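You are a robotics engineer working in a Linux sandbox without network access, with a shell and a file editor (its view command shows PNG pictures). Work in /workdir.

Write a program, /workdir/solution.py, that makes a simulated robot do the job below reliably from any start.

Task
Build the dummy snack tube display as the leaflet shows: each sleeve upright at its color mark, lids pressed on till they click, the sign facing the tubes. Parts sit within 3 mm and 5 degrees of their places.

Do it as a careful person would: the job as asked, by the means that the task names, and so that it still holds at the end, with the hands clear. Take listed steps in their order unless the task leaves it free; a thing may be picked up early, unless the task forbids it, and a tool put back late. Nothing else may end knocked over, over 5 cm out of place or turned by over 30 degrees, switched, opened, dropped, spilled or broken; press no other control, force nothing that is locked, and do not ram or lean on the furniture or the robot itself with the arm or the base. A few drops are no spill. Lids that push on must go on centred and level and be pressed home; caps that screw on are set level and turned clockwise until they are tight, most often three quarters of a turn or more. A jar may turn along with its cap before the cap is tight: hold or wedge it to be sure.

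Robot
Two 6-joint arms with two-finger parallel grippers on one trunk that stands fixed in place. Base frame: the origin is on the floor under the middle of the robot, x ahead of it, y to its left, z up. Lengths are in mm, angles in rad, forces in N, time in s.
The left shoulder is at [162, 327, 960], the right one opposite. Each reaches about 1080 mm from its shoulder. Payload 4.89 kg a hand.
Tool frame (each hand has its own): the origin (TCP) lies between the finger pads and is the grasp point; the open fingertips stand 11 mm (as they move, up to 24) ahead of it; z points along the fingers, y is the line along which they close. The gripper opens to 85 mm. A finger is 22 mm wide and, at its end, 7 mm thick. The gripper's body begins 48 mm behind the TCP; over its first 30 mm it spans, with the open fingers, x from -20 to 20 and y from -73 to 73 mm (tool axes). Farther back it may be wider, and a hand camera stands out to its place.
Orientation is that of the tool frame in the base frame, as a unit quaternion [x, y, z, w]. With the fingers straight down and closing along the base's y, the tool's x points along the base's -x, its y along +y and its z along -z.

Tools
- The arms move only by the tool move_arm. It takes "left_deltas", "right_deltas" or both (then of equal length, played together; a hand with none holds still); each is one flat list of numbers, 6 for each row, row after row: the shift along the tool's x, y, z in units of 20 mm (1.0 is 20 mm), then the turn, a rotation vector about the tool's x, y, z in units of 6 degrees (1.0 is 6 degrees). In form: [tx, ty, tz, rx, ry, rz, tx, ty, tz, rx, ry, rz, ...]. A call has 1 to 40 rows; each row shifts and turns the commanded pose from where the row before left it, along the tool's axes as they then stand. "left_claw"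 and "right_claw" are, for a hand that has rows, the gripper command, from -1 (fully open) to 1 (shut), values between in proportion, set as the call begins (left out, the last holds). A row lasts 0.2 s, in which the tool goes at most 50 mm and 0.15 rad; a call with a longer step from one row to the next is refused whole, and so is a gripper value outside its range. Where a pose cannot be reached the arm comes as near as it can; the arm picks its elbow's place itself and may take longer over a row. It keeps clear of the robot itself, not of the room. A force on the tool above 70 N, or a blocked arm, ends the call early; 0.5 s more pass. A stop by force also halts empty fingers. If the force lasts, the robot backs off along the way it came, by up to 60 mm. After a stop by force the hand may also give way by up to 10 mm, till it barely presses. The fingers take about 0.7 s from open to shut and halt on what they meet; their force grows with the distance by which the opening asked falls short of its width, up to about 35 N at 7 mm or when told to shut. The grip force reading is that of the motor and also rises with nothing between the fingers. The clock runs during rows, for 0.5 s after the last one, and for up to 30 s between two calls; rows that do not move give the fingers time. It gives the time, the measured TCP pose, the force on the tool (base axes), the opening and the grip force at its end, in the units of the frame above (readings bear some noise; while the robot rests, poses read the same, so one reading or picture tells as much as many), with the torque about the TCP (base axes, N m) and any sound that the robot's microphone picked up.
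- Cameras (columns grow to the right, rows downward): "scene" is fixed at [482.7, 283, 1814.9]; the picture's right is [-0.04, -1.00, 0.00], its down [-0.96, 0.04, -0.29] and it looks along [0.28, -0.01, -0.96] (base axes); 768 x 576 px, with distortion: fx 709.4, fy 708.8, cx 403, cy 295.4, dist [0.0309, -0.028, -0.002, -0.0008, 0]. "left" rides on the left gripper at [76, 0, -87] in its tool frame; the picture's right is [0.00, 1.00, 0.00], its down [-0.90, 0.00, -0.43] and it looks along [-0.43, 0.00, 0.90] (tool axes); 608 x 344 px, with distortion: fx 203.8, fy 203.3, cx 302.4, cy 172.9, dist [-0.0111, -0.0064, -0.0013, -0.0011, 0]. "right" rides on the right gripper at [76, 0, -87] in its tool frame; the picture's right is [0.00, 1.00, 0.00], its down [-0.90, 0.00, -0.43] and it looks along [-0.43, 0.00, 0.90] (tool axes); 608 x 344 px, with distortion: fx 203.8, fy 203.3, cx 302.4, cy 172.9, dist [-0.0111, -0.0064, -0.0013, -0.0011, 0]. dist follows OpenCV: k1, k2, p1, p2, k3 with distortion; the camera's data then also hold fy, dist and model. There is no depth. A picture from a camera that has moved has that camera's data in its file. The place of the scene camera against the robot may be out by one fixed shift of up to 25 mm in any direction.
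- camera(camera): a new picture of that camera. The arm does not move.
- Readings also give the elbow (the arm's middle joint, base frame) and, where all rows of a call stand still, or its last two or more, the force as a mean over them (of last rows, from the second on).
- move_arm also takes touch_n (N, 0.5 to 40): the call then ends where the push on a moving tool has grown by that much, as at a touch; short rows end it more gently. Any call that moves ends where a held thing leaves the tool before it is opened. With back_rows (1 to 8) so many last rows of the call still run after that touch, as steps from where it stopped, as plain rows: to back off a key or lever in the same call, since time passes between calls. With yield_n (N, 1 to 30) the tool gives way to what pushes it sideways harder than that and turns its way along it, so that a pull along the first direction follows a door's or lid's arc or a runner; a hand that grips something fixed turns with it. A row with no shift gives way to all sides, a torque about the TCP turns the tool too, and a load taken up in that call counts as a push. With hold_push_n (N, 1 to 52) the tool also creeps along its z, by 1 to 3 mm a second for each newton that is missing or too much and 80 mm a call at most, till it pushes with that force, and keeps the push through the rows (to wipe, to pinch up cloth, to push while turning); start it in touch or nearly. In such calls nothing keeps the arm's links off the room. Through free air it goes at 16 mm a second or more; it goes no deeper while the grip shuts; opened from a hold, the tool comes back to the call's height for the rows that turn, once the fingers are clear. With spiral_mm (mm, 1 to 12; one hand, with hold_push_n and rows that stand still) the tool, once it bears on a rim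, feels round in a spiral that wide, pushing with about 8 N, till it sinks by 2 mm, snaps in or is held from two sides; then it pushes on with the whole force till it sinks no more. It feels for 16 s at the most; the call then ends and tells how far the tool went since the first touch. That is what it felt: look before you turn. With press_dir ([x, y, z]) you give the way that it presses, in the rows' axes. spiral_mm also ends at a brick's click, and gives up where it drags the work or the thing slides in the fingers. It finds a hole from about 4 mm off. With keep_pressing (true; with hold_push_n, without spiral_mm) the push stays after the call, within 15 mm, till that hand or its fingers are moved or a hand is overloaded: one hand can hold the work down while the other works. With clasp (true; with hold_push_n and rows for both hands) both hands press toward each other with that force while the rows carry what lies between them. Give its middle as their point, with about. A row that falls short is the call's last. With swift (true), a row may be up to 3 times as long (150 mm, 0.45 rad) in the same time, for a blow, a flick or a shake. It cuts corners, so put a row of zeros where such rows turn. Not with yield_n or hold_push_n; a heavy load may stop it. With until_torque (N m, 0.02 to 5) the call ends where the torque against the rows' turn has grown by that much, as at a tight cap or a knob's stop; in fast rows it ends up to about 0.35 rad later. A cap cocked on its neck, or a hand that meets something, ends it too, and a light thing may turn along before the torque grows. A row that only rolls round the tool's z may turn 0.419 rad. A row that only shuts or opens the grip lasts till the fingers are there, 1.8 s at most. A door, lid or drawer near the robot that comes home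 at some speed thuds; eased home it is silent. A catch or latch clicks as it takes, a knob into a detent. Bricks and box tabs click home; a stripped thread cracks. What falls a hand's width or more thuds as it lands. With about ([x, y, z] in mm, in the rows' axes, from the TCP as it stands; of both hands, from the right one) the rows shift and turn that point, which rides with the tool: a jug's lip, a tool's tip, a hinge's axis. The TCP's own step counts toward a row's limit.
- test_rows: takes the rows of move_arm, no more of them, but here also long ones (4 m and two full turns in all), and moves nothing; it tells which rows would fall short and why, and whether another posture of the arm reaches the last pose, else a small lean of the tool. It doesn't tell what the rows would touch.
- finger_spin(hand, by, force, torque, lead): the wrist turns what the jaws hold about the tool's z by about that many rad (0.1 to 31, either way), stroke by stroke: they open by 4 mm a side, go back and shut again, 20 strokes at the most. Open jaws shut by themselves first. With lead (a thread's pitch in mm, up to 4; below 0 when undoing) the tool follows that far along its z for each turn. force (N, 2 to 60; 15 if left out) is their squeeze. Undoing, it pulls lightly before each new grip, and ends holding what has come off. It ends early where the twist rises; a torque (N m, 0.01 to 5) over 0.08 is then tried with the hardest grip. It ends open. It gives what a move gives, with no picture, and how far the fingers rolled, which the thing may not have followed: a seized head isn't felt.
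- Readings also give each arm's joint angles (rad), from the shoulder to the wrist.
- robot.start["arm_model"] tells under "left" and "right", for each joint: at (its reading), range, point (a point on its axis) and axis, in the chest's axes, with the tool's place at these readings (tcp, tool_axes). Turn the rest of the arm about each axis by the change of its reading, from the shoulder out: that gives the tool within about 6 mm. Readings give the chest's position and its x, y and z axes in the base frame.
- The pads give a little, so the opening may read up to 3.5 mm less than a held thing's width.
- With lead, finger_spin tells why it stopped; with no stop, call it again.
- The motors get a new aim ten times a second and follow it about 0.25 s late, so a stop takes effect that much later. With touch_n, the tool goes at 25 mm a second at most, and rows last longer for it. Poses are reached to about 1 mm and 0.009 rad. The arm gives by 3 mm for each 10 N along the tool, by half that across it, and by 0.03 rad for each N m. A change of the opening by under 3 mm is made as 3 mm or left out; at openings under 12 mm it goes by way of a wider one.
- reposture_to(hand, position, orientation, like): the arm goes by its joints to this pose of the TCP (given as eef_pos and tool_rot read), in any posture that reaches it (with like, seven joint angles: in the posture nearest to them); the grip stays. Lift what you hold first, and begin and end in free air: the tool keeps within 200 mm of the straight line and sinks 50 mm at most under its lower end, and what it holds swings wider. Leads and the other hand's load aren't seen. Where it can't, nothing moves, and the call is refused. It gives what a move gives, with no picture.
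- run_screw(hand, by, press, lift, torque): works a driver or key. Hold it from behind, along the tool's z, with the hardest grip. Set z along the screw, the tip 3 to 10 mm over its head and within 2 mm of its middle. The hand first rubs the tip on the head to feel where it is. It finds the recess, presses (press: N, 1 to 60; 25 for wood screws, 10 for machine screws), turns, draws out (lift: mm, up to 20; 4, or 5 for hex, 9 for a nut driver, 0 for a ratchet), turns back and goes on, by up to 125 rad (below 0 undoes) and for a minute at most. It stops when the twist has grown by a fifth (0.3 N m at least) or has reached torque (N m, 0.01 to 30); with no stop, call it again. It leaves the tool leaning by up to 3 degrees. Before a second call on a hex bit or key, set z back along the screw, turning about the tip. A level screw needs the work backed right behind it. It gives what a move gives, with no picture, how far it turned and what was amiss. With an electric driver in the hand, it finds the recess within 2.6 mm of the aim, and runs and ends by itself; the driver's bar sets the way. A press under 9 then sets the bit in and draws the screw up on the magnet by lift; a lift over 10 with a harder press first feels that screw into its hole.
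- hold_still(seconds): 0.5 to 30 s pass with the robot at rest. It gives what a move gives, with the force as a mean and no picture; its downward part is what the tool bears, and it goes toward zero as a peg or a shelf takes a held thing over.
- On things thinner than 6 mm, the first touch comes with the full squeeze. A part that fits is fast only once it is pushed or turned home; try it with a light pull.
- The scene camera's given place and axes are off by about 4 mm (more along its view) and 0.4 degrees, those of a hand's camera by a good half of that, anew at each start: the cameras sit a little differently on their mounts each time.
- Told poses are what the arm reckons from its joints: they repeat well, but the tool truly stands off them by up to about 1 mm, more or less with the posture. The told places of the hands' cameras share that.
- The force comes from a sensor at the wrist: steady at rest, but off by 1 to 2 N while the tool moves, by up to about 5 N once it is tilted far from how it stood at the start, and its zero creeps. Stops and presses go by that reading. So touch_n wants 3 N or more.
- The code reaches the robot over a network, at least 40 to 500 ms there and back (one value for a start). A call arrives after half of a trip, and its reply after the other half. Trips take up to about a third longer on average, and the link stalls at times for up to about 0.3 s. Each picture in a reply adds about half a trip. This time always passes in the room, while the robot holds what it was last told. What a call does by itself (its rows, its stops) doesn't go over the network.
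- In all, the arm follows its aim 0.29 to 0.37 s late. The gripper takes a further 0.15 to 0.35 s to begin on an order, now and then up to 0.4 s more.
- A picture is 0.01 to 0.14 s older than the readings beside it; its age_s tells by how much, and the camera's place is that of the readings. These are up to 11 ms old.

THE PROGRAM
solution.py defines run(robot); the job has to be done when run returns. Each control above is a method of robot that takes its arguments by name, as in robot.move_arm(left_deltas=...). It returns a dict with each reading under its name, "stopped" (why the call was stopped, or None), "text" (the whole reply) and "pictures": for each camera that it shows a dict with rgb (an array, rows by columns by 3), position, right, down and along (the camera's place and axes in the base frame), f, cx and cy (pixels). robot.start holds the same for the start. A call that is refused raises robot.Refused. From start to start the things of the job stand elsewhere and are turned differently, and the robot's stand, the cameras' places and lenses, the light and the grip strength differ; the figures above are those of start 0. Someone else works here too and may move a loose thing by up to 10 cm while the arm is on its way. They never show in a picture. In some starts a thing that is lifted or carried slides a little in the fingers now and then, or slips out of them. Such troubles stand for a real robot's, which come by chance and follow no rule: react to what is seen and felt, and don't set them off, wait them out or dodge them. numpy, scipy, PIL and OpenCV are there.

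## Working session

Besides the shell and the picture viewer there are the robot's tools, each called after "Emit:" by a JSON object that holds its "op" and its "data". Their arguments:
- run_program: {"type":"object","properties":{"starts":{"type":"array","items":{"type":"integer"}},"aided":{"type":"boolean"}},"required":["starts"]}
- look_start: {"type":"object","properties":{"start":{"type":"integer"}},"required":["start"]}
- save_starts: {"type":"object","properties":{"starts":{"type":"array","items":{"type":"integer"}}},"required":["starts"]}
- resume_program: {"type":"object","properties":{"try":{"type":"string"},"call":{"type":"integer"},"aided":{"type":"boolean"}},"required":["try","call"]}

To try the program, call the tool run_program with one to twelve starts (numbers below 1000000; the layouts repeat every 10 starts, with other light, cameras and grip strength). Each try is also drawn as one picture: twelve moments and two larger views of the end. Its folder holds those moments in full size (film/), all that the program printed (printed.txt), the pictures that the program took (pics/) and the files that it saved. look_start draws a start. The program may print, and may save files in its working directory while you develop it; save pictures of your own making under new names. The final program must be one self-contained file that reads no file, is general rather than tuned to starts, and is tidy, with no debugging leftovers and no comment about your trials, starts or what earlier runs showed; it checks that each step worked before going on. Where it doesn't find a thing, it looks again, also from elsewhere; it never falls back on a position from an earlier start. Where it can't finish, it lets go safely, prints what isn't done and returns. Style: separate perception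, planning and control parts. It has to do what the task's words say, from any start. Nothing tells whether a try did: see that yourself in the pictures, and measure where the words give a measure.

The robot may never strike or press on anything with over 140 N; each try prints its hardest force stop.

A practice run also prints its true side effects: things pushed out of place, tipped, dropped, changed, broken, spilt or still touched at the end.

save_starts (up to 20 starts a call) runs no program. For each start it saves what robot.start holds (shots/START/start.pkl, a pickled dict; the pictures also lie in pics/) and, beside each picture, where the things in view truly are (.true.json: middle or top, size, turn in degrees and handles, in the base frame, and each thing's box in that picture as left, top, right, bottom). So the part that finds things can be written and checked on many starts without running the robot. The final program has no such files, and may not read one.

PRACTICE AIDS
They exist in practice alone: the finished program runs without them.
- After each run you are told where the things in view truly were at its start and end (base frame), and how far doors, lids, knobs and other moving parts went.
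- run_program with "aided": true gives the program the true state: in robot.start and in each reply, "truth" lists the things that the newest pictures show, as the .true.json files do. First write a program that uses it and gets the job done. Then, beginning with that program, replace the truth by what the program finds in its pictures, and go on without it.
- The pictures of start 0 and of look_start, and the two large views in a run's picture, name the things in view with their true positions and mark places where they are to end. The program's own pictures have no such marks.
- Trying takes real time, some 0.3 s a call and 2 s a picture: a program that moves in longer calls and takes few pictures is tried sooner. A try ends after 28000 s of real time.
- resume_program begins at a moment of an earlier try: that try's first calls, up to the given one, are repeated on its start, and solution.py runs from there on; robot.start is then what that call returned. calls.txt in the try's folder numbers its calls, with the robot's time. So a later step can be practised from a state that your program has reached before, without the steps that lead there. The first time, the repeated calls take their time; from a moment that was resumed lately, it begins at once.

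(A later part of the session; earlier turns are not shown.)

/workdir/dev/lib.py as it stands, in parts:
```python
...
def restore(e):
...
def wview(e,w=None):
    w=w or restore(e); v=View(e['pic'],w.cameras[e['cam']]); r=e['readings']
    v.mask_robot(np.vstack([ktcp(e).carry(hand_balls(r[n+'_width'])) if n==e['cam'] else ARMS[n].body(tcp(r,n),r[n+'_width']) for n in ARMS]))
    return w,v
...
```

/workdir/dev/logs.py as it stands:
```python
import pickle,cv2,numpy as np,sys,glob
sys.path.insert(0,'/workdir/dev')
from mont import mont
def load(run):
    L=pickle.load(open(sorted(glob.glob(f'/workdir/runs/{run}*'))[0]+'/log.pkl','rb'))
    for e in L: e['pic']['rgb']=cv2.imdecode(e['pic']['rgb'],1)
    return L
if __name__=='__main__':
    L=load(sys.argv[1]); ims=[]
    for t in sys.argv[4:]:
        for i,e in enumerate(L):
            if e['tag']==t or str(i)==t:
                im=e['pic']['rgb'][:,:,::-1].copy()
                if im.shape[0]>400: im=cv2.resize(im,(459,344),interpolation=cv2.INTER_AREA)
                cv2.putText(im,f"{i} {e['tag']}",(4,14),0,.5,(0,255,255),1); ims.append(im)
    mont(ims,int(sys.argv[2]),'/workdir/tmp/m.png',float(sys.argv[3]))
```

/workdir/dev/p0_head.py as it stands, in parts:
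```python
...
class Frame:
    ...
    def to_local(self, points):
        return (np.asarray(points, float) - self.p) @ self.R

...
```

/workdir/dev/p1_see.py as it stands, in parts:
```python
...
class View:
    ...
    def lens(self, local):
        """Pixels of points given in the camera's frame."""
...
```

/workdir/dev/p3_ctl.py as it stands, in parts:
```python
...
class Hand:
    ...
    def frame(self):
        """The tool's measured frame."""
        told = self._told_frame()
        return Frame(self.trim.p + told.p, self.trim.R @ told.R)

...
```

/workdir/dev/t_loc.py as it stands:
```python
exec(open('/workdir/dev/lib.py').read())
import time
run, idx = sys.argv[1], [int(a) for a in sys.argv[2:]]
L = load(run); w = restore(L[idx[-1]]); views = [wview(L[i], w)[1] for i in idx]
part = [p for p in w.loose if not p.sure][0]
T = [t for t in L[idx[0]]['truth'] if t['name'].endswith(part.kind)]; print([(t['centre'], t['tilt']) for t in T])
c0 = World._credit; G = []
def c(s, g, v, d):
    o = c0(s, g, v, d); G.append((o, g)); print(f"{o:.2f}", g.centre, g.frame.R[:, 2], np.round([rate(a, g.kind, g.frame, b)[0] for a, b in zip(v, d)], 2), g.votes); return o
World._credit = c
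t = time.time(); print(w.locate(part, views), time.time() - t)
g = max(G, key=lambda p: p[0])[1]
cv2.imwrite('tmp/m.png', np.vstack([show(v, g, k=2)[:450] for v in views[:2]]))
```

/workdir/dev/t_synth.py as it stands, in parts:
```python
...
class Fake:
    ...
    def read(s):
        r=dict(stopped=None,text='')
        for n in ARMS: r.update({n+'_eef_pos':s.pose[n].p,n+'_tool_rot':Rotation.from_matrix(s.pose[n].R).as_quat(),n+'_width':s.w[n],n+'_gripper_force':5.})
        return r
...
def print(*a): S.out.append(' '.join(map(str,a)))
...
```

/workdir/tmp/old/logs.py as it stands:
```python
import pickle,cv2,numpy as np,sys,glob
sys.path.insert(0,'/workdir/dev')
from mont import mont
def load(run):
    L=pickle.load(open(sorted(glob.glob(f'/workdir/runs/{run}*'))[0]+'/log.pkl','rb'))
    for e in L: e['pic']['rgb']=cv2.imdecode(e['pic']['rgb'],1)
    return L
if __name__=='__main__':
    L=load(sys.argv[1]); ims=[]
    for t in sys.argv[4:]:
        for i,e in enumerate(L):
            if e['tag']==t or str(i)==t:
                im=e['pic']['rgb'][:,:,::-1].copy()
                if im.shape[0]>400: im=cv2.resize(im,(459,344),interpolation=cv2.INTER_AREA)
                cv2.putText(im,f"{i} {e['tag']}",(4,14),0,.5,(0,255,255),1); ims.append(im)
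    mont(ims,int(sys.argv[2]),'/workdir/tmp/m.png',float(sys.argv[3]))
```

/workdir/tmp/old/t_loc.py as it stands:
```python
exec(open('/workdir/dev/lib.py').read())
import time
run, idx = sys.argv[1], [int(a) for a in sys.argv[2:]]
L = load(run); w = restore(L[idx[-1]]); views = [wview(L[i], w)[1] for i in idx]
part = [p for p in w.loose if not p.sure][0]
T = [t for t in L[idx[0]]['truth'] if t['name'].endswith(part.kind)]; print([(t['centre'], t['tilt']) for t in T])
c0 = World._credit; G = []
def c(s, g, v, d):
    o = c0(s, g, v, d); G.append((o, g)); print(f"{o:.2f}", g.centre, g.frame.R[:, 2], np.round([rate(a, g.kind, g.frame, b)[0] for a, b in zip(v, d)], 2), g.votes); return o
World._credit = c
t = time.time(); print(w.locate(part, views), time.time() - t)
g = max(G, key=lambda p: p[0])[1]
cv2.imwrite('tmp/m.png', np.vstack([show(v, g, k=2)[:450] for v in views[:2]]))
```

```bash
cd /workdir/dev; cat show.sh; grep -n "" ../runs/059_start283/trace.txt | cut -c1-210 | sed -n 1,110p; tail -3 /workdir/tmp/locs_new.txt; awk '{print $4}' /workdir/tmp/locs_new.txt | sort | uniq -c
```

```text
sed -e 's/  */ /g' -e 's/\[ /[/g' -e 's/[a-z_]*\/\([a-z_]*\)/\1/' -e 's/ cpu [0-9]*//' $(ls -d /workdir/runs/$1* | head -1)/trace.txt | cut -c1-${2:-170}
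1:--- step 0 call 0: finding the stand
2: . 2.0 get_bearings/park l n6 open=85 p[ 372.9  634.9 1099.2] e[-0.7  0.3 -0.7] r[-2  0  4] F[-0.2 -0.3 -0.4]  w85.1/0.1  
3: . 8.2 get_bearings/park r n27 open=85 p[ 373.3 -634.1 1100.3] e[-0.3  0.5  0.4] r[0 0 0] F[0.2 0.4 0.5]  w85.1/0.0  
4: # 0 scene try_step/get_bearings cpu 0
5:   survey st(841,434) le(1120,338,t30) re(783,-126) si(783,-126) li(689,8) li(812,80) li(984,64) slp(846,673) slb(682,573) slg(702,431) co(961,454) co(961,255) we(647,299) co(975,650) we(897,160) we(745,165) 
6: . 27.5 get_bearings/look_at l n19  p[834.1 434.9 972. ] e[-0.2  0.9 -0.6] r[-2  0  4] F[ 0.6  0.6 -0.7]  w85.1/0.0  
7: # 1 left get_bearings/look_at cpu 15
8:   locate_stand True n1 [849.  442.2 744.8] -91.22 err[-2.  -3.8  5.3] tilt 0 (3s)
9:   register True [ 3.   2.9 18.5]
10: . 32.0 views_of_stand/look_at l n4  p[859.5 442.3 932.8] e[-0.3  0.1  0.3] r[-1 -2  4] F[ 0.3  0.3 -0.6]  w85.1/0.1  
11: # 2 left views_of_stand/look_at cpu 17
12: . 33.9 views_of_stand/look_at l n4  p[846.7 442.6 891.1] e[0.2 0.4 0.2] r[-4  2  4] F[-0.1  0.7 -0.3]  w85.1/0.0  
13: # 3 left views_of_stand/look_at cpu 17
14: . 36.6 views_of_stand/look_at l n8  p[869.7 424.3 869.4] e[ 0.  -0.5 -0.2] r[ 2  0 -2] F[ 0.4  0.  -1.1]  w85.1/0.0  
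15: # 4 left views_of_stand/look_at cpu 17
16: . 39.5 views_of_stand/look_at l n9  p[848.7 426.2 913.1] e[-0.3 -0.2 -0.1] r[ 3 -2  0] F[ 0.5  0.4 -1.1]  w85.1/0.0  
17: # 5 left views_of_stand/look_at cpu 18
18: . 42.4 views_of_stand/look_at l n9  p[830.7 426.9 880.2] e[0.5 0.4 0.9] r[ 3  2 -1] F[ 0.6 -0.2 -0.4]  w85.1/0.0  
19: # 6 left views_of_stand/look_at cpu 18
20: . 48.0 views_of_stand/look_at l n22  p[894.3 441.6 881.2] e[-0.4 -0.6 -1. ] r[ 3 -5  1] F[-0.7 -0.6 -0.5]  w85.1/0.1  
21: # 7 left views_of_stand/look_at cpu 18
22: . 52.1 views_of_stand/look_at l n15  p[849.5 510.2 871.6] e[0.5 0.5 0.7] r[-1  4 -3] F[-1.   0.1 -0.7]  w85.1/0.0  
23: # 8 left views_of_stand/look_at cpu 18
24: . 54.4 views_of_stand/look_at l n6  p[849.1 457.9 913.6] e[ 0.1 -0.1  0.4] r[-2 -3  4] F[ 0.2 -0.1 -0.5]  w85.1/0.0  
25: # 9 left views_of_stand/look_at cpu 18
26:   calibrate_hand True n8 z741.2 [ 1.4 -0.3  3.5]
27:   register True [ 5.9  3.4 15.7]
28:   read_marks ['green', 'pink', 'blue']
29: . 61.2 views_of_stand/park l n19 open=85 p[ 373.5  634.8 1099.8] e[-0.1  0.2 -0.1] r[-5  0  3] F[ 0.5  0.8 -0.6]  w85.1/0.0  
30: . 70.1 views_of_stand/look_at r n40  p[774.  312.9 911.7] e[  5.6 -33.1  15.1] r[-1  0 -1] F[-3.  -0.6 -0.8]  w85.1/0.0  
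31: . 71.5 views_of_stand/look_at r n3  p[768.8 345.9 897.6] e[ 0.4 -0.1  1. ] r[ 0 -2 -1] F[-2.9 -0.2 -0.8]  w85.1/0.1  
32: # 10 right views_of_stand/look_at cpu 20
33: . 73.4 views_of_stand/look_at r n4  p[787.2 333.7 896.9] e[0.5 0.5 0.2] r[-1 -4 -2] F[-3.5  0.1 -1.4]  w85.1/0.0  
34: # 11 right views_of_stand/look_at cpu 20
35: . 80.7 views_of_stand/look_at r n31  p[782.4 326.1 888.7] e[-0.2 -0.   0.4] r[0 3 0] F[-3.2 -0.3 -0.8]  w85.1/0.2  
36: # 12 right views_of_stand/look_at cpu 20
37:   calibrate_hand True n3 z741.2 [-1.4  1.4  1.7]
38:--- step 1 call 29: adding a weight
39: . 90.2 add_part/park r n40 open=85 p[ 494.5 -605.9 1071. ] e[120.9  28.6 -28.9] r[  17   92 -262] F[0.2 0.  0.9]  w85.1/0.0  
40: . 92.7 add_part/park r n8 open=85 p[ 372.9 -634.3 1098.7] e[-0.7  0.2 -1.2] r[ 2 -4 -3] F[0.3 0.4 0.1]  w85.1/0.1  
41:== left weight  [656.3 305.6 755.7] yaw/lean [0. 0.] to [836.7 444.3 811.4] [0. 0.] cost 23
42: . 97.3 add_part/take l n18 open=46 p[655.9 305.4 869.6] e[-0.4 -0.3  0.4] r[-3 -2  3] F[ 0.1  0.4 -0.8]  w46.4/0.0  
43: # 13 left add_part/take cpu 21
44: . 102.4 add_part/take l n7 touch=8 p[655.5 305.9 777.2] e[ 0.2  0.2 -0.2] r[-2 -1  3] F[-0.3  0.3 -0.4]  w46.4/0.0  
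45: # 14 left add_part/take cpu 21
46:   measure weight [655.7 305.7 755.7] True e0.6 err[-0.3 -1.3  1.7] tilt 0
47: . 104.7 add_part/take l n3 open=0 p[656.  305.6 777.5] e[0.1 0.  0. ] r[-2 -1  3] F[-0.1  0.4 -0.7]  w22.1/35.2  
48: # 15 left add_part/take cpu 21
49:   measure weight [655.7 305.5 755.7] True e0.6 err[-0.3 -1.5  1.7] tilt 0
50: . 106.6 take/carry l n3  p[655.6 305.6 797. ] e[-0.3  0.1 -0.5] r[-2 -1  2] F[ 0.2 -0.3 -2.3]  w22.1/34.7  
51: . 110.4 take/carry l n15  p[836.9 444.  811.1] e[ 0.3 -0.3 -0.3] r[ 1 -4 -3] F[-0.7  0.3 -3. ]  w22.1/35.3  
52: # 16 left insert/line_up cpu 22
53:   measure_held True same err[ 0.5 -1.5  1.2] tilt 0
54:   measure_stand True [850.9 444.5 741.3] -90.86 err[-0.1 -1.5  1.8] tilt 0
55: . 112.3 insert/line_up l n4  p[836.6 444.  804.1] e[-0.5 -0.5 -0. ] r[ 1 -6 -2] F[ 0.3  0.1 -2.5]  w22.1/34.9  
56: # 17 left insert/line_up cpu 22
57:   measure_held True same err[ 0.3 -2.   1.4] tilt 0
58:   measure_stand True [850.7 444.1 741.4] -90.85 err[-0.3 -1.9  1.9] tilt 0
59: . 114.6 add_part/insert l n5 touch=5 p[836.5 444.  796.1] e[-0.3 -0.1  4.4] r[ 1 -1 -2] F[ 0.7  0.1 -1.6]  w22.1/34.3 TOUCH 
60: . 116.4 add_part/release l n3 open=34 p[836.5 444.  796.1] e[0. 0. 0.] r[ 1 -1 -2] F[ 0.5 -0.1  0.2]  w33.9/0.1  
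61: . 118.4 add_part/release l n6  p[836.7 444.  856.2] e[0.3 0.  0.1] r[-3  5 -2] F[ 0.5  1.  -1.1]  w33.9/0.0  
62: # 18 left try_step/add_part cpu 22
63:   measure_stand True [850.8 444.6 741.4] -90.91 err[-0.2 -1.4  1.9] tilt 0
64:   measure_placed True [  0.3 -14.3  18. ] err[-0.5 -1.5  1.9] tilt 0
65:--- step 2 call 46: adding a weight
66:== left weight  [909.3 166.9 755.7] yaw/lean [0. 0.] to [835.4 357.8 811.7] [0. 0.] cost 23
67: . 122.3 add_part/take l n12 open=46 p[909.  167.  868.5] e[-0.3  0.1 -0.7] r[ 1  2 -5] F[-0.1  0.4 -0.4]  w46.1/0.2  
68: # 19 left add_part/take cpu 22
69: . 127.4 add_part/take l n7 touch=8 p[908.9 166.8 777.4] e[ 0.1  0.1 -0. ] r[-1  3 -4] F[-0.1  0.5  0.4]  w46.1/0.1  
70: # 20 left add_part/take cpu 23
71:   measure weight [909.2 166.5 755.7] True e0.6 err[ 0.2 -1.5  1.7] tilt 0
72: . 129.7 add_part/take l n3 open=0 p[909.1 166.6 777.5] e[ 0.1 -0.1  0.2] r[-1  2 -3] F[ 0.1 -0.4  0.8]  w22.1/34.7  
73: # 21 left add_part/take cpu 23
74:   measure weight [909.1 166.6 755.7] True e0.6 err[ 0.1 -2.4  1.7] tilt 0
75: . 131.5 add_part/take l n3  p[908.9 166.6 797.8] e[-0.1  0.1  0.3] r[-2  2 -3] F[-0.4  0.9 -2.6]  w22.1/34.9  
76: . 132.5 add_part/take l n1  p[902.3 186.3 800.4] e[-0.3  0.3 -0.6] r[ 0  4 -1] F[ 0.9  0.2 -2.3]  w22.1/34.9  
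77: . 133.9 add_part/take l n3 open=27 p[880.5 242.4 811.9] e[-0.4  0.1  0.4] r[-2 -2  4] F[ 0.9 -1.1  0.1]  w27.2/0.0  
78: . 135.9 add_part/take l n3 open=0 p[880.7 242.6 811.6] e[-0.2  0.3  0.1] r[0 0 4] F[ 0.9 -0.4 -0.2]  w0.0/27.5  
79:!! adding a weight: FAULT weight at 1/12 z 35
80:--- step 3 call 56: getting clear
81: . 137.7 try_step/get_clear l n3 open=14 p[880.7 242.6 811.5] e[-0.2  0.3 -0. ] r[0 0 4] F[1.  0.1 0. ]  w14.1/0.0  
82: . 139.9 try_step/get_clear l n7  p[880.9 242.6 871.8] e[-0.   0.3  0.3] r[0 0 4] F[ 0.6  0.9 -1.2]  w14.1/0.1  
83:--- step 4 call 58: examining a part
84: . 142.0 examine/look_at l n6  p[827.5 251.8 922.2] e[ 0.  -0.4  0.1] r[-3  3  1] F[-0.1  1.2 -0.5]  w14.1/0.0  
85: # 22 left examine/look_at cpu 23
86: . 146.3 examine/look_at l n16  p[880.7 188.8 922.1] e[-0.2  0.2 -0.1] r[ 5 -1  0] F[-0.1  0.1 -0.3]  w14.1/0.0  
87: # 23 left examine/look_at cpu 23
88: . 153.4 examine/look_at l n30  p[899.  294.  922.2] e[-0.4  0.3  0.1] r[-5 -3  1] F[-0.3  0.4 -1.1]  w14.1/0.0  
89: # 24 left examine/look_at cpu 23
90:   locate True n3 weight  [897.5 205.  755.7] tilt 0 err[-0.5 -2.   1.7] tilt 0 (15s)
91:--- step 5 call 64: adding a weight
92:== left weight  [897.5 205.  755.7] yaw/lean [-158.    0.] to [835.4 357.8 811.7] [-160.    0.] cost 23
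93: . 171.5 add_part/take l n10 open=46 p[897.8 204.8 869.2] e[ 0.4 -0.2  0. ] r[ 0 -1  3] F[0.1 0.7 0.4]  w46.1/0.0  
94: # 25 left add_part/take cpu 38
95: . 176.6 add_part/take l n7 touch=8 p[897.7 204.7 777.2] e[ 0.4 -0.2 -0.2] r[-2 -2  2] F[0.8 0.3 0.1]  w46.1/0.1  
96: # 26 left add_part/take cpu 38
97:   measure weight [897.3 204.6 755.7] True e0.6 err[-0.7 -2.4  1.7] tilt 0
98: . 178.9 add_part/take l n3 open=0 p[897.7 205.  777.5] e[0.  0.  0.2] r[-2 -1  2] F[0.8 0.2 0.5]  w21.6/35.0  
99: # 27 left add_part/take cpu 38
100:   measure weight [897.2 204.4 755.7] True e0.6 err[-0.8 -2.6  1.7] tilt 0
101: . 180.7 add_part/take l n3  p[897.2 205.2 797. ] e[-0.5  0.3 -0.4] r[-1 -1  2] F[-0.2  0.6 -2.8]  w21.6/34.6  
102: . 183.1 add_part/take l n7  p[835.4 288.6 822.7] e[-0.2  0.6  0.1] r[-1  3  0] F[ 0.4  0.  -1.9]  w21.6/34.9  
103: . 184.5 add_part/take l n3 open=27 p[836.3 341.  814.7] e[0.3 0.5 0.3] r[-2  1  0] F[0.3 0.1 0.1]  w27.2/0.0  
104: . 186.5 add_part/take l n3 open=0 p[836.3 341.1 814.6] e[0.3 0.6 0.2] r[0 1 0] F[ 0.3 -0.2  0.3]  w0.0/26.7  
105:!! adding a weight: FAULT weight at 7/11 z 38
106:--- step 6 call 74: getting clear
107: . 188.3 try_step/get_clear l n3 open=14 p[836.3 341.1 814.6] e[0.3 0.6 0.2] r[0 1 0] F[ 0.2 -0.2  0.3]  w14.1/0.0  
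108: . 190.5 try_step/get_clear l n7  p[835.9 341.  874.6] e[-0.1  0.5  0.2] r[0 1 0] F[ 0.5  0.1 -0.4]  w14.1/0.0  
109:--- step 7 call 76: checking the stand
110: . 196.3 views_of_stand/look_at l n25  p[820.4 445.  945.9] e[ 0.5  0.4 -0.2] r[ 2 -3  1] F[0.2 0.8 0. ]  w14.1/0.0  
178 039_start50 core ok 0.77 0.62/1.0 0.72/1.0 0.60/1.0 err[-0.5  0.2 -0.2] t90/90  9s
179 039_start50 core ok 0.80 0.87/0.7 0.74/1.0 0.50/0.8 err[-0.3  0.   0.1] t180/180  11s
180 039_start50 core ok 0.74 0.85/1.0 0.76/1.0 0.44/0.9 err[-0.5 -0.5  0.1] t180/180  9s
      8 NEAR
     13 gone
    160 ok
```

```bash
cd /workdir/dev; sh show.sh 059_start283 190 | sed -n 110,420p | grep -v '^ \. \|^ # ' | head -90
```

```text
 TILTED ballast weight [835. 294. 768.] 39
 TILTED ballast weight [835. 294. 768.] 39
 TILTED ballast weight [835. 294. 768.] 39
 TILTED ballast weight [835. 294. 768.] 39
 locate_stand True n4 [850.7 444.1 741.2] -90.85 err[-0.3 -1.9 1.7] tilt 0 (8s)
--- step 8 call 83: examining a part
 TILTED ballast weight [835. 294. 768.] 39
 TILTED ballast weight [835. 294. 768.] 39
 TILTED ballast weight [835. 294. 768.] 39
 locate False n3 weight [835.8 340.7 792.9] tilt 0 err[0.8 46.7 24.9] tilt 39 (18s)
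--- step 9 call 89: finding all things
 TILTED ballast weight [835. 294. 768.] 39
 TILTED ballast weight [835. 294. 768.] 39
 TILTED ballast weight [835. 294. 768.] 39
 TILTED ballast weight [835. 294. 768.] 39
 locate False n3 weight [833.1 529.1 781.9] tilt 130 err[-3.9 83.1 9.9] tilt 0 (15s)
 TILTED ballast weight [835. 294. 768.] 39
 TILTED ballast weight [835. 294. 768.] 39
 TILTED ballast weight [835. 294. 768.] 39
 TILTED ballast weight [835. 294. 768.] 39
 locate False n3 weight [837.4 292.3 755.7] tilt 0 err[2.4 -1.7 -12.3] tilt 39 (18s)
 TILTED ballast weight [835. 294. 768.] 39
 survey LACKING st(851,444) le(1136,348,t30) re(795,-125) si(795,-125) li(700,13) li(823,85) li(997,69) slp(856,687) slb(689,583) slg(709,440) co(973,464) co(973,263) co(987,665) we(756,172)
 TILTED ballast weight [835. 294. 768.] 39
 survey st(851,444) le(1136,348,t30) re(795,-125) si(795,-125) li(700,13) li(823,85) li(997,69) slp(856,687) slb(689,583) slg(710,439) co(973,464) co(973,263) co(987,665) we(756,172) we(1060
 TILTED ballast weight [835. 294. 768.] 39
 TILTED ballast weight [835. 294. 768.] 39
 TILTED ballast weight [835. 294. 768.] 39
 locate False n3 weight [1059.5 407. 758.9] tilt 130 err[222.5 -39. -13.1] tilt 0 (8s)
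 TILTED ballast weight [835. 294. 768.] 39
 survey LACKING st(851,444) le(1136,348,t30) re(795,-125) si(795,-125) li(700,13) li(823,85) li(997,69) slp(856,687) slb(689,583) slg(710,439) co(973,464) co(973,263) co(987,665) we(756,172)
 TILTED ballast weight [835. 294. 768.] 39
 survey st(851,444) le(1136,348,t30) re(795,-125) si(795,-125) li(700,13) li(823,85) li(997,69) slp(856,687) slb(689,583) slg(710,439) co(973,464) co(973,263) co(987,665) we(756,172) we(707,
 TILTED ballast weight [835. 294. 768.] 39
 TILTED ballast weight [835. 294. 768.] 39
 TILTED ballast weight [835. 294. 768.] 39
 locate False n3 weight [706.9 -283.4 758.9] tilt 130 err[-49.1 -456.4 4.9] tilt 0 (11s)
 TILTED ballast weight [835. 294. 768.] 39
 survey LACKING st(851,444) le(1136,348,t30) re(795,-125) si(795,-125) li(700,13) li(823,85) li(997,69) slp(856,687) slb(689,583) slg(710,439) co(973,464) co(973,263) co(987,665) we(756,172)
 TILTED ballast weight [835. 294. 768.] 39
 measure weight [884.2 -289.9 758.9] False e3.6 err[128.2 -462.9 4.9] tilt 0
 survey st(851,444) le(1136,348,t30) re(795,-125) si(795,-125) li(700,13) li(823,85) li(997,69) slp(856,687) slb(689,583) slg(710,439) co(973,464) co(973,263) co(987,665) we(756,172) we(884,
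 TILTED ballast weight [835. 294. 768.] 39
 TILTED ballast weight [835. 294. 768.] 39
 TILTED ballast weight [835. 294. 768.] 39
 locate True n3 weight [815.7 -307. 787.6] tilt 83 err[59.7 -480. 33.6] tilt 0 (10s)
--- step 10 call 135: setting a weight upright
== right weight [815.7 -307. 787.6] lean [-89.8 -63.3] to [775.8 -26.9 790.7] [-92.2 20. ] cost 30
 TILTED ballast weight [835. 294. 768.] 39
 measure weight [815.7 -307. 787.6] False e1.0 err[59.7 -480. 33.6] tilt 0
!! setting a weight upright: the weight is not where it was
--- step 11 call 139: getting clear
--- step 12 call 139: examining a part
 TILTED ballast weight [835. 294. 768.] 39
 TILTED ballast weight [835. 294. 768.] 39
 TILTED ballast weight [835. 294. 768.] 39
 locate False n3 weight [815.7 -307. 787.6] tilt 83 err[59.7 -480. 33.6] tilt 0 (10s)
--- step 13 call 147: finding all things
 TILTED ballast weight [835. 294. 768.] 39
 TILTED ballast weight [835. 294. 768.] 39
 survey LACKING st(851,444) le(1136,348,t30) re(795,-125) si(795,-125) li(700,13) li(823,85) li(997,69) slp(856,687) slb(689,583) slg(710,439) co(973,464) co(973,263) co(987,665) we(756,172)
 TILTED ballast weight [835. 294. 768.] 39
 survey LACKING (3s)
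 TILTED ballast weight [835. 294. 768.] 39
 measure weight [995.2 -288.4 758.9] False e3.3 err[239.2 -461.4 4.9] tilt 0
 survey st(851,444) le(1136,348,t30) re(795,-125) si(795,-125) li(700,13) li(823,85) li(997,69) slp(856,687) slb(689,583) slg(710,439) co(973,464) co(973,263) co(987,665) we(756,172) we(995,
 TILTED ballast weight [835. 294. 768.] 39
 TILTED ballast weight [835. 294. 768.] 39
 TILTED ballast weight [835. 294. 768.] 39
 locate False n3 weight [995.2 -288.4 758.9] tilt 130 err[239.2 -461.4 4.9] tilt 0 (12s)
 TILTED ballast weight [835. 294. 768.] 39
 survey LACKING st(851,444) le(1136,348,t30) re(795,-125) si(795,-125) li(700,13) li(823,85) li(997,69) slp(856,687) slb(689,583) slg(710,439) co(973,464) co(973,263) co(987,665) we(756,172)
 TILTED ballast weight [835. 294. 768.] 39
 survey st(851,444) le(1136,348,t30) re(795,-125) si(795,-125) li(700,13) li(823,85) li(997,69) slp(856,687) slb(689,583) slg(710,439) co(973,464) co(973,263) co(987,665) we(756,172) we(701,
 TILTED ballast weight [835. 294. 768.] 39
 TILTED ballast weight [835. 294. 768.] 39
 TILTED ballast weight [835. 294. 768.] 39
 locate False n3 weight [701.2 -284.4 758.9] tilt 130 err[-54.8 -457.4 4.9] tilt 0 (12s)
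 TILTED ballast weight [835. 294. 768.] 39
 survey LACKING st(851,444) le(1136,348,t30) re(795,-125) si(795,-125) li(700,13) li(823,85) li(997,69) slp(856,687) slb(689,583) slg(710,439) co(973,464) co(973,263) co(987,665) we(756,172)
 TILTED ballast weight [835. 294. 768.] 39
 measure weight [847.9 -289.2 758.9] False e3.3 err[91.9 -462.2 4.9] tilt 0
 survey st(851,444) le(1136,348,t30) re(795,-125) si(795,-125) li(700,13) li(823,85) li(997,69) slp(856,687) slb(689,583) slg(710,439) co(973,464) co(973,263) co(987,665) we(756,172) we(848,
 TILTED ballast weight [835. 294. 768.] 39
 TILTED ballast weight [835. 294. 768.] 39
 TILTED ballast weight [835. 294. 768.] 39
 locate True n3 weight [789. -357.3 872.8] tilt 27 err[33. -530.3 118.8] tilt 0 (9s)
--- step 14 call 187: setting a weight upright
== left weight [789. -357.3 872.8] lean [159.3 -40.9] to [678.3 276.3 784.4] [-81.6 -65. ] cost 83
 TILTED ballast weight [835. 294. 768.] 39
```

```bash
cd /workdir/dev; sh show.sh 059_start283 150 > /tmp/tr.txt; grep -n "step 8 \|step 9 \|locate \|^--- \|^!!" /tmp/tr.txt | sed -n 12,90p | cut -c1-140; awk '/step 8 /,/step 9 /' /tmp/tr.txt | grep '^ #'
```

```text
122:--- step 8 call 83: examining a part
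132: locate False n3 weight [835.8 340.7 792.9] tilt 0 err[0.8 46.7 24.9] tilt 39 (18s)
133:--- step 9 call 89: finding all things
146: locate False n3 weight [833.1 529.1 781.9] tilt 130 err[-3.9 83.1 9.9] tilt 0 (15s)
159: locate False n3 weight [837.4 292.3 755.7] tilt 0 err[2.4 -1.7 -12.3] tilt 39 (18s)
177: locate False n3 weight [1059.5 407. 758.9] tilt 130 err[222.5 -39. -13.1] tilt 0 (8s)
195: locate False n3 weight [706.9 -283.4 758.9] tilt 130 err[-49.1 -456.4 4.9] tilt 0 (11s)
214: locate True n3 weight [815.7 -307. 787.6] tilt 83 err[59.7 -480. 33.6] tilt 0 (10s)
215:--- step 10 call 135: setting a weight upright
223:!! setting a weight upright: the weight is not where it was
224:--- step 11 call 139: getting clear
225:--- step 12 call 139: examining a part
237: locate False n3 weight [815.7 -307. 787.6] tilt 83 err[59.7 -480. 33.6] tilt 0 (10s)
238:--- step 13 call 147: finding all things
270: locate False n3 weight [995.2 -288.4 758.9] tilt 130 err[239.2 -461.4 4.9] tilt 0 (12s)
288: locate False n3 weight [701.2 -284.4 758.9] tilt 130 err[-54.8 -457.4 4.9] tilt 0 (12s)
307: locate True n3 weight [789. -357.3 872.8] tilt 27 err[33. -530.3 118.8] tilt 0 (9s)
308:--- step 14 call 187: setting a weight upright
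314:!! setting a weight upright: the weight is not where it was
315:--- step 15 call 189: getting clear
316:--- step 16 call 189: examining a part
327: locate False n3 weight [789. -357.3 872.8] tilt 27 err[33. -530.3 118.8] tilt 0 (12s)
328:--- step 17 call 196: finding all things
343: locate False n3 weight [833.1 529. 781.9] tilt 130 err[-3.9 83. 9.9] tilt 0 (17s)
373: locate False n3 weight [707.1 -284.4 758.9] tilt 130 err[-48.9 -457.4 4.9] tilt 0 (16s)
391: locate True n3 weight [956.4 -374.8 896.3] tilt 77 err[200.4 -547.8 142.3] tilt 0 (15s)
392:--- step 18 call 232: setting a weight upright
404:!! setting a weight upright: the grip on the weight failed
405:--- step 19 call 239: getting clear
408:--- step 20 call 241: examining a part
420: locate True n3 weight [1053.1 -445.5 785.7] tilt 81 err[297.1 -618.5 31.7] tilt 0 (18s)
421:--- step 21 call 249: setting a weight upright
429:!! setting a weight upright: the weight is not where it was
430:--- step 22 call 253: getting clear
431:--- step 23 call 253: examining a part
443: locate False n3 weight [1053.1 -445.5 785.7] tilt 81 err[297.1 -618.5 31.7] tilt 0 (25s)
444:--- step 24 call 261: finding all things
457: locate False n3 weight [833. 529.1 781.9] tilt 130 err[-4. 83.1 9.9] tilt 0 (17s)
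487: locate False n3 weight [1007.9 -284.4 758.9] tilt 130 err[251.9 -457.4 4.9] tilt 0 (13s)
507: locate False n3 weight [941.4 -289.9 758.9] tilt 130 err[185.4 -462.9 4.9] tilt 0 (12s)
529: locate False n3 weight [1035.2 458.7 758.9] tilt 130 err[198.2 12.7 -13.1] tilt 0 (11s)
547: locate False n3 weight [1031.2 509.9 758.9] tilt 130 err[194.2 63.9 -13.1] tilt 0 (10s)
560: locate True n3 weight [909.9 389.2 781.5] tilt 72 err[72.9 -56.8 9.5] tilt 0 (14s)
561:--- step 25 call 326: setting a weight upright
567:!! setting a weight upright: the weight is not where it was
568:--- step 26 call 328: getting clear
569:--- step 27 call 328: checking the stand
582:--- step 28 call 335: examining a part
592: locate True n3 weight [835.1 357.5 773.7] tilt 0 err[0.1 63.5 5.7] tilt 39 (22s)
593:--- step 29 call 341: adding a weight
621:--- step 30 call 356: adding a core
646:--- step 31 call 371: adding a core
830:!! adding a core: the core doesn't go home
831:--- step 32 call 473: getting clear
832:--- step 33 call 473: putting a core aside
838:--- step 34 call 478: checking the stand
847:--- step 35 call 485: examining a part
854: locate True n3 core [675.3 269.4 782.4] tilt 0 err[0.3 -0.6 1.4] tilt 0 (12s)
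855:--- step 36 call 491: adding a core
860:!! adding a core: the core is not where it was
861:--- step 37 call 493: getting clear
862:--- step 38 call 493: examining a part
869: locate True n3 core [633.7 186.1 782.4] tilt 0 err[-0.3 -0.9 1.4] tilt 0 (9s)
870:--- step 39 call 499: adding a core
896:--- step 40 call 515: adding a core
1072:!! adding a core: the core doesn't go home
1073:--- step 41 call 613: getting clear
1074:--- step 42 call 613: putting a core aside
1079:!! putting a core aside: FAULT core at 815 z 33
1080:--- step 43 call 617: getting clear
1083:--- step 44 call 619: checking the stand
1092:--- step 45 call 626: examining a part
1099: locate True n3 core [729.1 283.8 782.4] tilt 0 err[0.1 -1.2 1.4] tilt 0 (12s)
1100:--- step 46 call 632: adding a core
1268:!! adding a core: the core doesn't go home
1269:--- step 47 call 726: getting clear
1270:--- step 48 call 726: putting a core aside
1276:--- step 49 call 731: checking the stand
1285:--- step 50 call 738: examining a part
 # 32 left look_at
 # 33 left look_at
 # 34 left look_at
```

```bash
cd /workdir/dev; python3 t_loc.py 059_start283 32 33 34; cat > /tmp/t1.py <<'E'
exec(open('/workdir/dev/lib.py').read())
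L=load('059_start283'); idx=[32,33,34]; w=restore(L[34]); views=[wview(L[i],w)[1] for i in idx]
print([t for t in L[34]['truth'] if 'weight' in t['name']])
ims=[]
for v in views:
    c=v.lens(v.frame.to_local(np.array([835.,294,768]))[None])[0]*4
    im=cv2.resize(np.clip(v.rgb[:,:,::-1],0,255).astype(np.uint8),None,fx=4,fy=4,interpolation=cv2.INTER_CUBIC)
    x,y=int(c[0]),int(c[1]); ims.append(cv2.copyMakeBorder(im,250,250,250,250,0)[y+50:y+450,x+50:x+450])
cv2.imwrite('/workdir/tmp/m.png',np.hstack(ims))
E
python3 /tmp/t1.py; sed -n 582,622p /tmp/tr.txt | grep -v TILTED
```

```text
[([837.0, 446.0, 772.0], 0), ([756.0, 173.0, 754.0], 0), ([835.0, 294.0, 768.0], 39)]
0.30 [835.1  356.16 770.27] [ 0.   -0.05  1.  ] [0.19 0.33 0.34] [0. 0. 0.]
0.38 [838.16 428.31 783.71] [ 0.01 -0.04  1.  ] [0.1  0.77 0.12] [0. 0. 0.]
0.26 [840.13 330.56 783.27] [-0.02  0.74 -0.68] [0.11 0.4  0.25] [0. 0. 0.]
0.33 [834.41 297.51 755.66] [-0.09  0.18 -0.98] [0.18 0.87 0.24] [0. 0. 0.]
0.00 [832.63 356.97 768.14] [-0.12 -0.09  0.99] [0.27 0.32 0.35] [0. 0. 0.]
0.00 [835.3  304.12 754.41] [ 0.01  0.61 -0.79] [0.29 0.84 0.25] [0. 0. 0.]
0.00 [899.52 400.51 756.08] [0.99 0.02 0.12] [0.24 0.36 0.19] [0. 0. 0.]
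False 23.310949087142944
[{'name': 'ballast weight', 'centre': [837.0, 446.0, 772.0], 'size': [54.0, 54.0, 29.0], 'yaw': 159.0, 'tilt': 0, 'foot_top_z': [758.0, 787.0]}, {'name': 'ballast weight', 'centre': [756.0, 173.0, 754.0], 'size': [54.0, 54.0, 29.0], 'yaw': -173.0, 'tilt': 0, 'foot_top_z': [740.0, 769.0]}, {'name': 'ballast weight', 'centre': [835.0, 294.0, 768.0], 'size': [54.0, 54.0, 29.0], 'yaw': 113.0, 'tilt': 39, 'foot_top_z': [735.0, 801.0]}]
--- step 28 call 335: examining a part
 . 1616.9 look_at l n13 p[858.8 370.7 921.8] e[-0.2 -0. -0.4] r[2 4 2] F[-0.1 2.5 0.1] w46.4/0.0 
 # 146 left look_at
 . 1620.4 look_at l n12 p[909.9 367.4 929.9] e[-0. 0.3 0.1] r[2 4 0] F[0.6 0.2 -0.8] w46.4/0.0 
 # 147 left look_at
 . 1623.3 look_at l n9 p[910. 490.9 896.4] e[0.1 -0.2 0.3] r[0 -3 4] F[-1.3 0.5 -1.3] w46.4/0.1 
 # 148 left look_at
 locate True n3 weight [835.1 357.5 773.7] tilt 0 err[0.1 63.5 5.7] tilt 39 (22s)
--- step 29 call 341: adding a weight
== left weight [755.6 171.1 755.7] lean [0. 0.] to [838. 531.3 811.4] [0. 0.] cost 23
 . 1649.8 take l n16 open=46 p[754.2 171.2 869.5] e[-1.4 0.1 0.3] r[4 4 0] F[0.3 0.1 0.3] w46.4/0.1 
 # 149 left take
 . 1654.9 take l n7 touch=8 p[755.1 171.7 777.1] e[0. 0.4 -0.4] r[3 3 2] F[-0.2 0. -0.5] w46.4/0.0 
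 # 150 left take
 measure weight [755.3 171.4 755.7] True e0.6 err[-0.7 -1.6 1.7] tilt 0
 . 1657.2 take l n3 open=0 p[755.3 171.2 777.4] e[0.1 -0.1 0.1] r[3 3 0] F[0.5 0. -0.1] w21.6/34.6 
 # 151 left take
 measure weight [755.2 171.5 755.7] True e0.6 err[-0.8 -1.5 1.7] tilt 0
 . 1659.5 carry l n3 p[754.8 171.4 797. ] e[-0.4 0.1 -0.5] r[2 2 -3] F[0. 0.1 -3. ] w21.6/35.0 
 . 1665.5 carry l n26 p[839.4 531. 811.2] e[1.5 -0.3 -0.3] r[-3 -3 -5] F[0.5 0. -2.7] w21.6/35.1 
 # 152 left line_up
 measure_held True same err[0.4 -1.8 1.2] tilt 0
 measure_stand True [851.1 444.3 741.1] -90.84 err[0.1 -1.7 1.6] tilt 0
 . 1667.4 line_up l n4 p[837.6 531.8 803.7] e[-0.6 0.3 -0.2] r[-1 -1 -4] F[0.9 0.1 -2. ] w21.6/34.5 
 # 153 left line_up
 measure_held True same err[-0.1 -1.4 1.3] tilt 0
 measure_stand True [851.1 444.1 741.2] -90.88 err[0.1 -1.9 1.7] tilt 0
 . 1670.7 insert l n5 touch=5 p[838. 531.4 795.7] e[-0.2 0.1 4.2] r[-1 1 -3] F[0.5 -0.3 -0.9] w21.6/34.9 TOUCH 
 . 1672.5 release l n3 open=34 p[838. 531.5 795.7] e[0. 0.1 0. ] r[-1 1 -3] F[0.7 0.4 0.3] w33.9/0.1 
 . 1674.5 release l n6 p[837.8 531.2 856.1] e[-0.2 -0.2 0.4] r[-1 1 -3] F[-0.1 -0.5 -1.3] w33.9/0.0 
 # 154 left add_part
 measure_stand True [851.1 444.2 741.2] -90.86 err[0.1 -1.8 1.7] tilt 0
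 measure_placed True [-87.1 -14.3 18. ] err[0.1 -1.5 1.7] tilt 0
--- step 30 call 356: adding a core
== left core [972.5 464.2 782.4] lean [150. -12.] to [835.7 444.7 892.6] [150. -12.] cost 6
```

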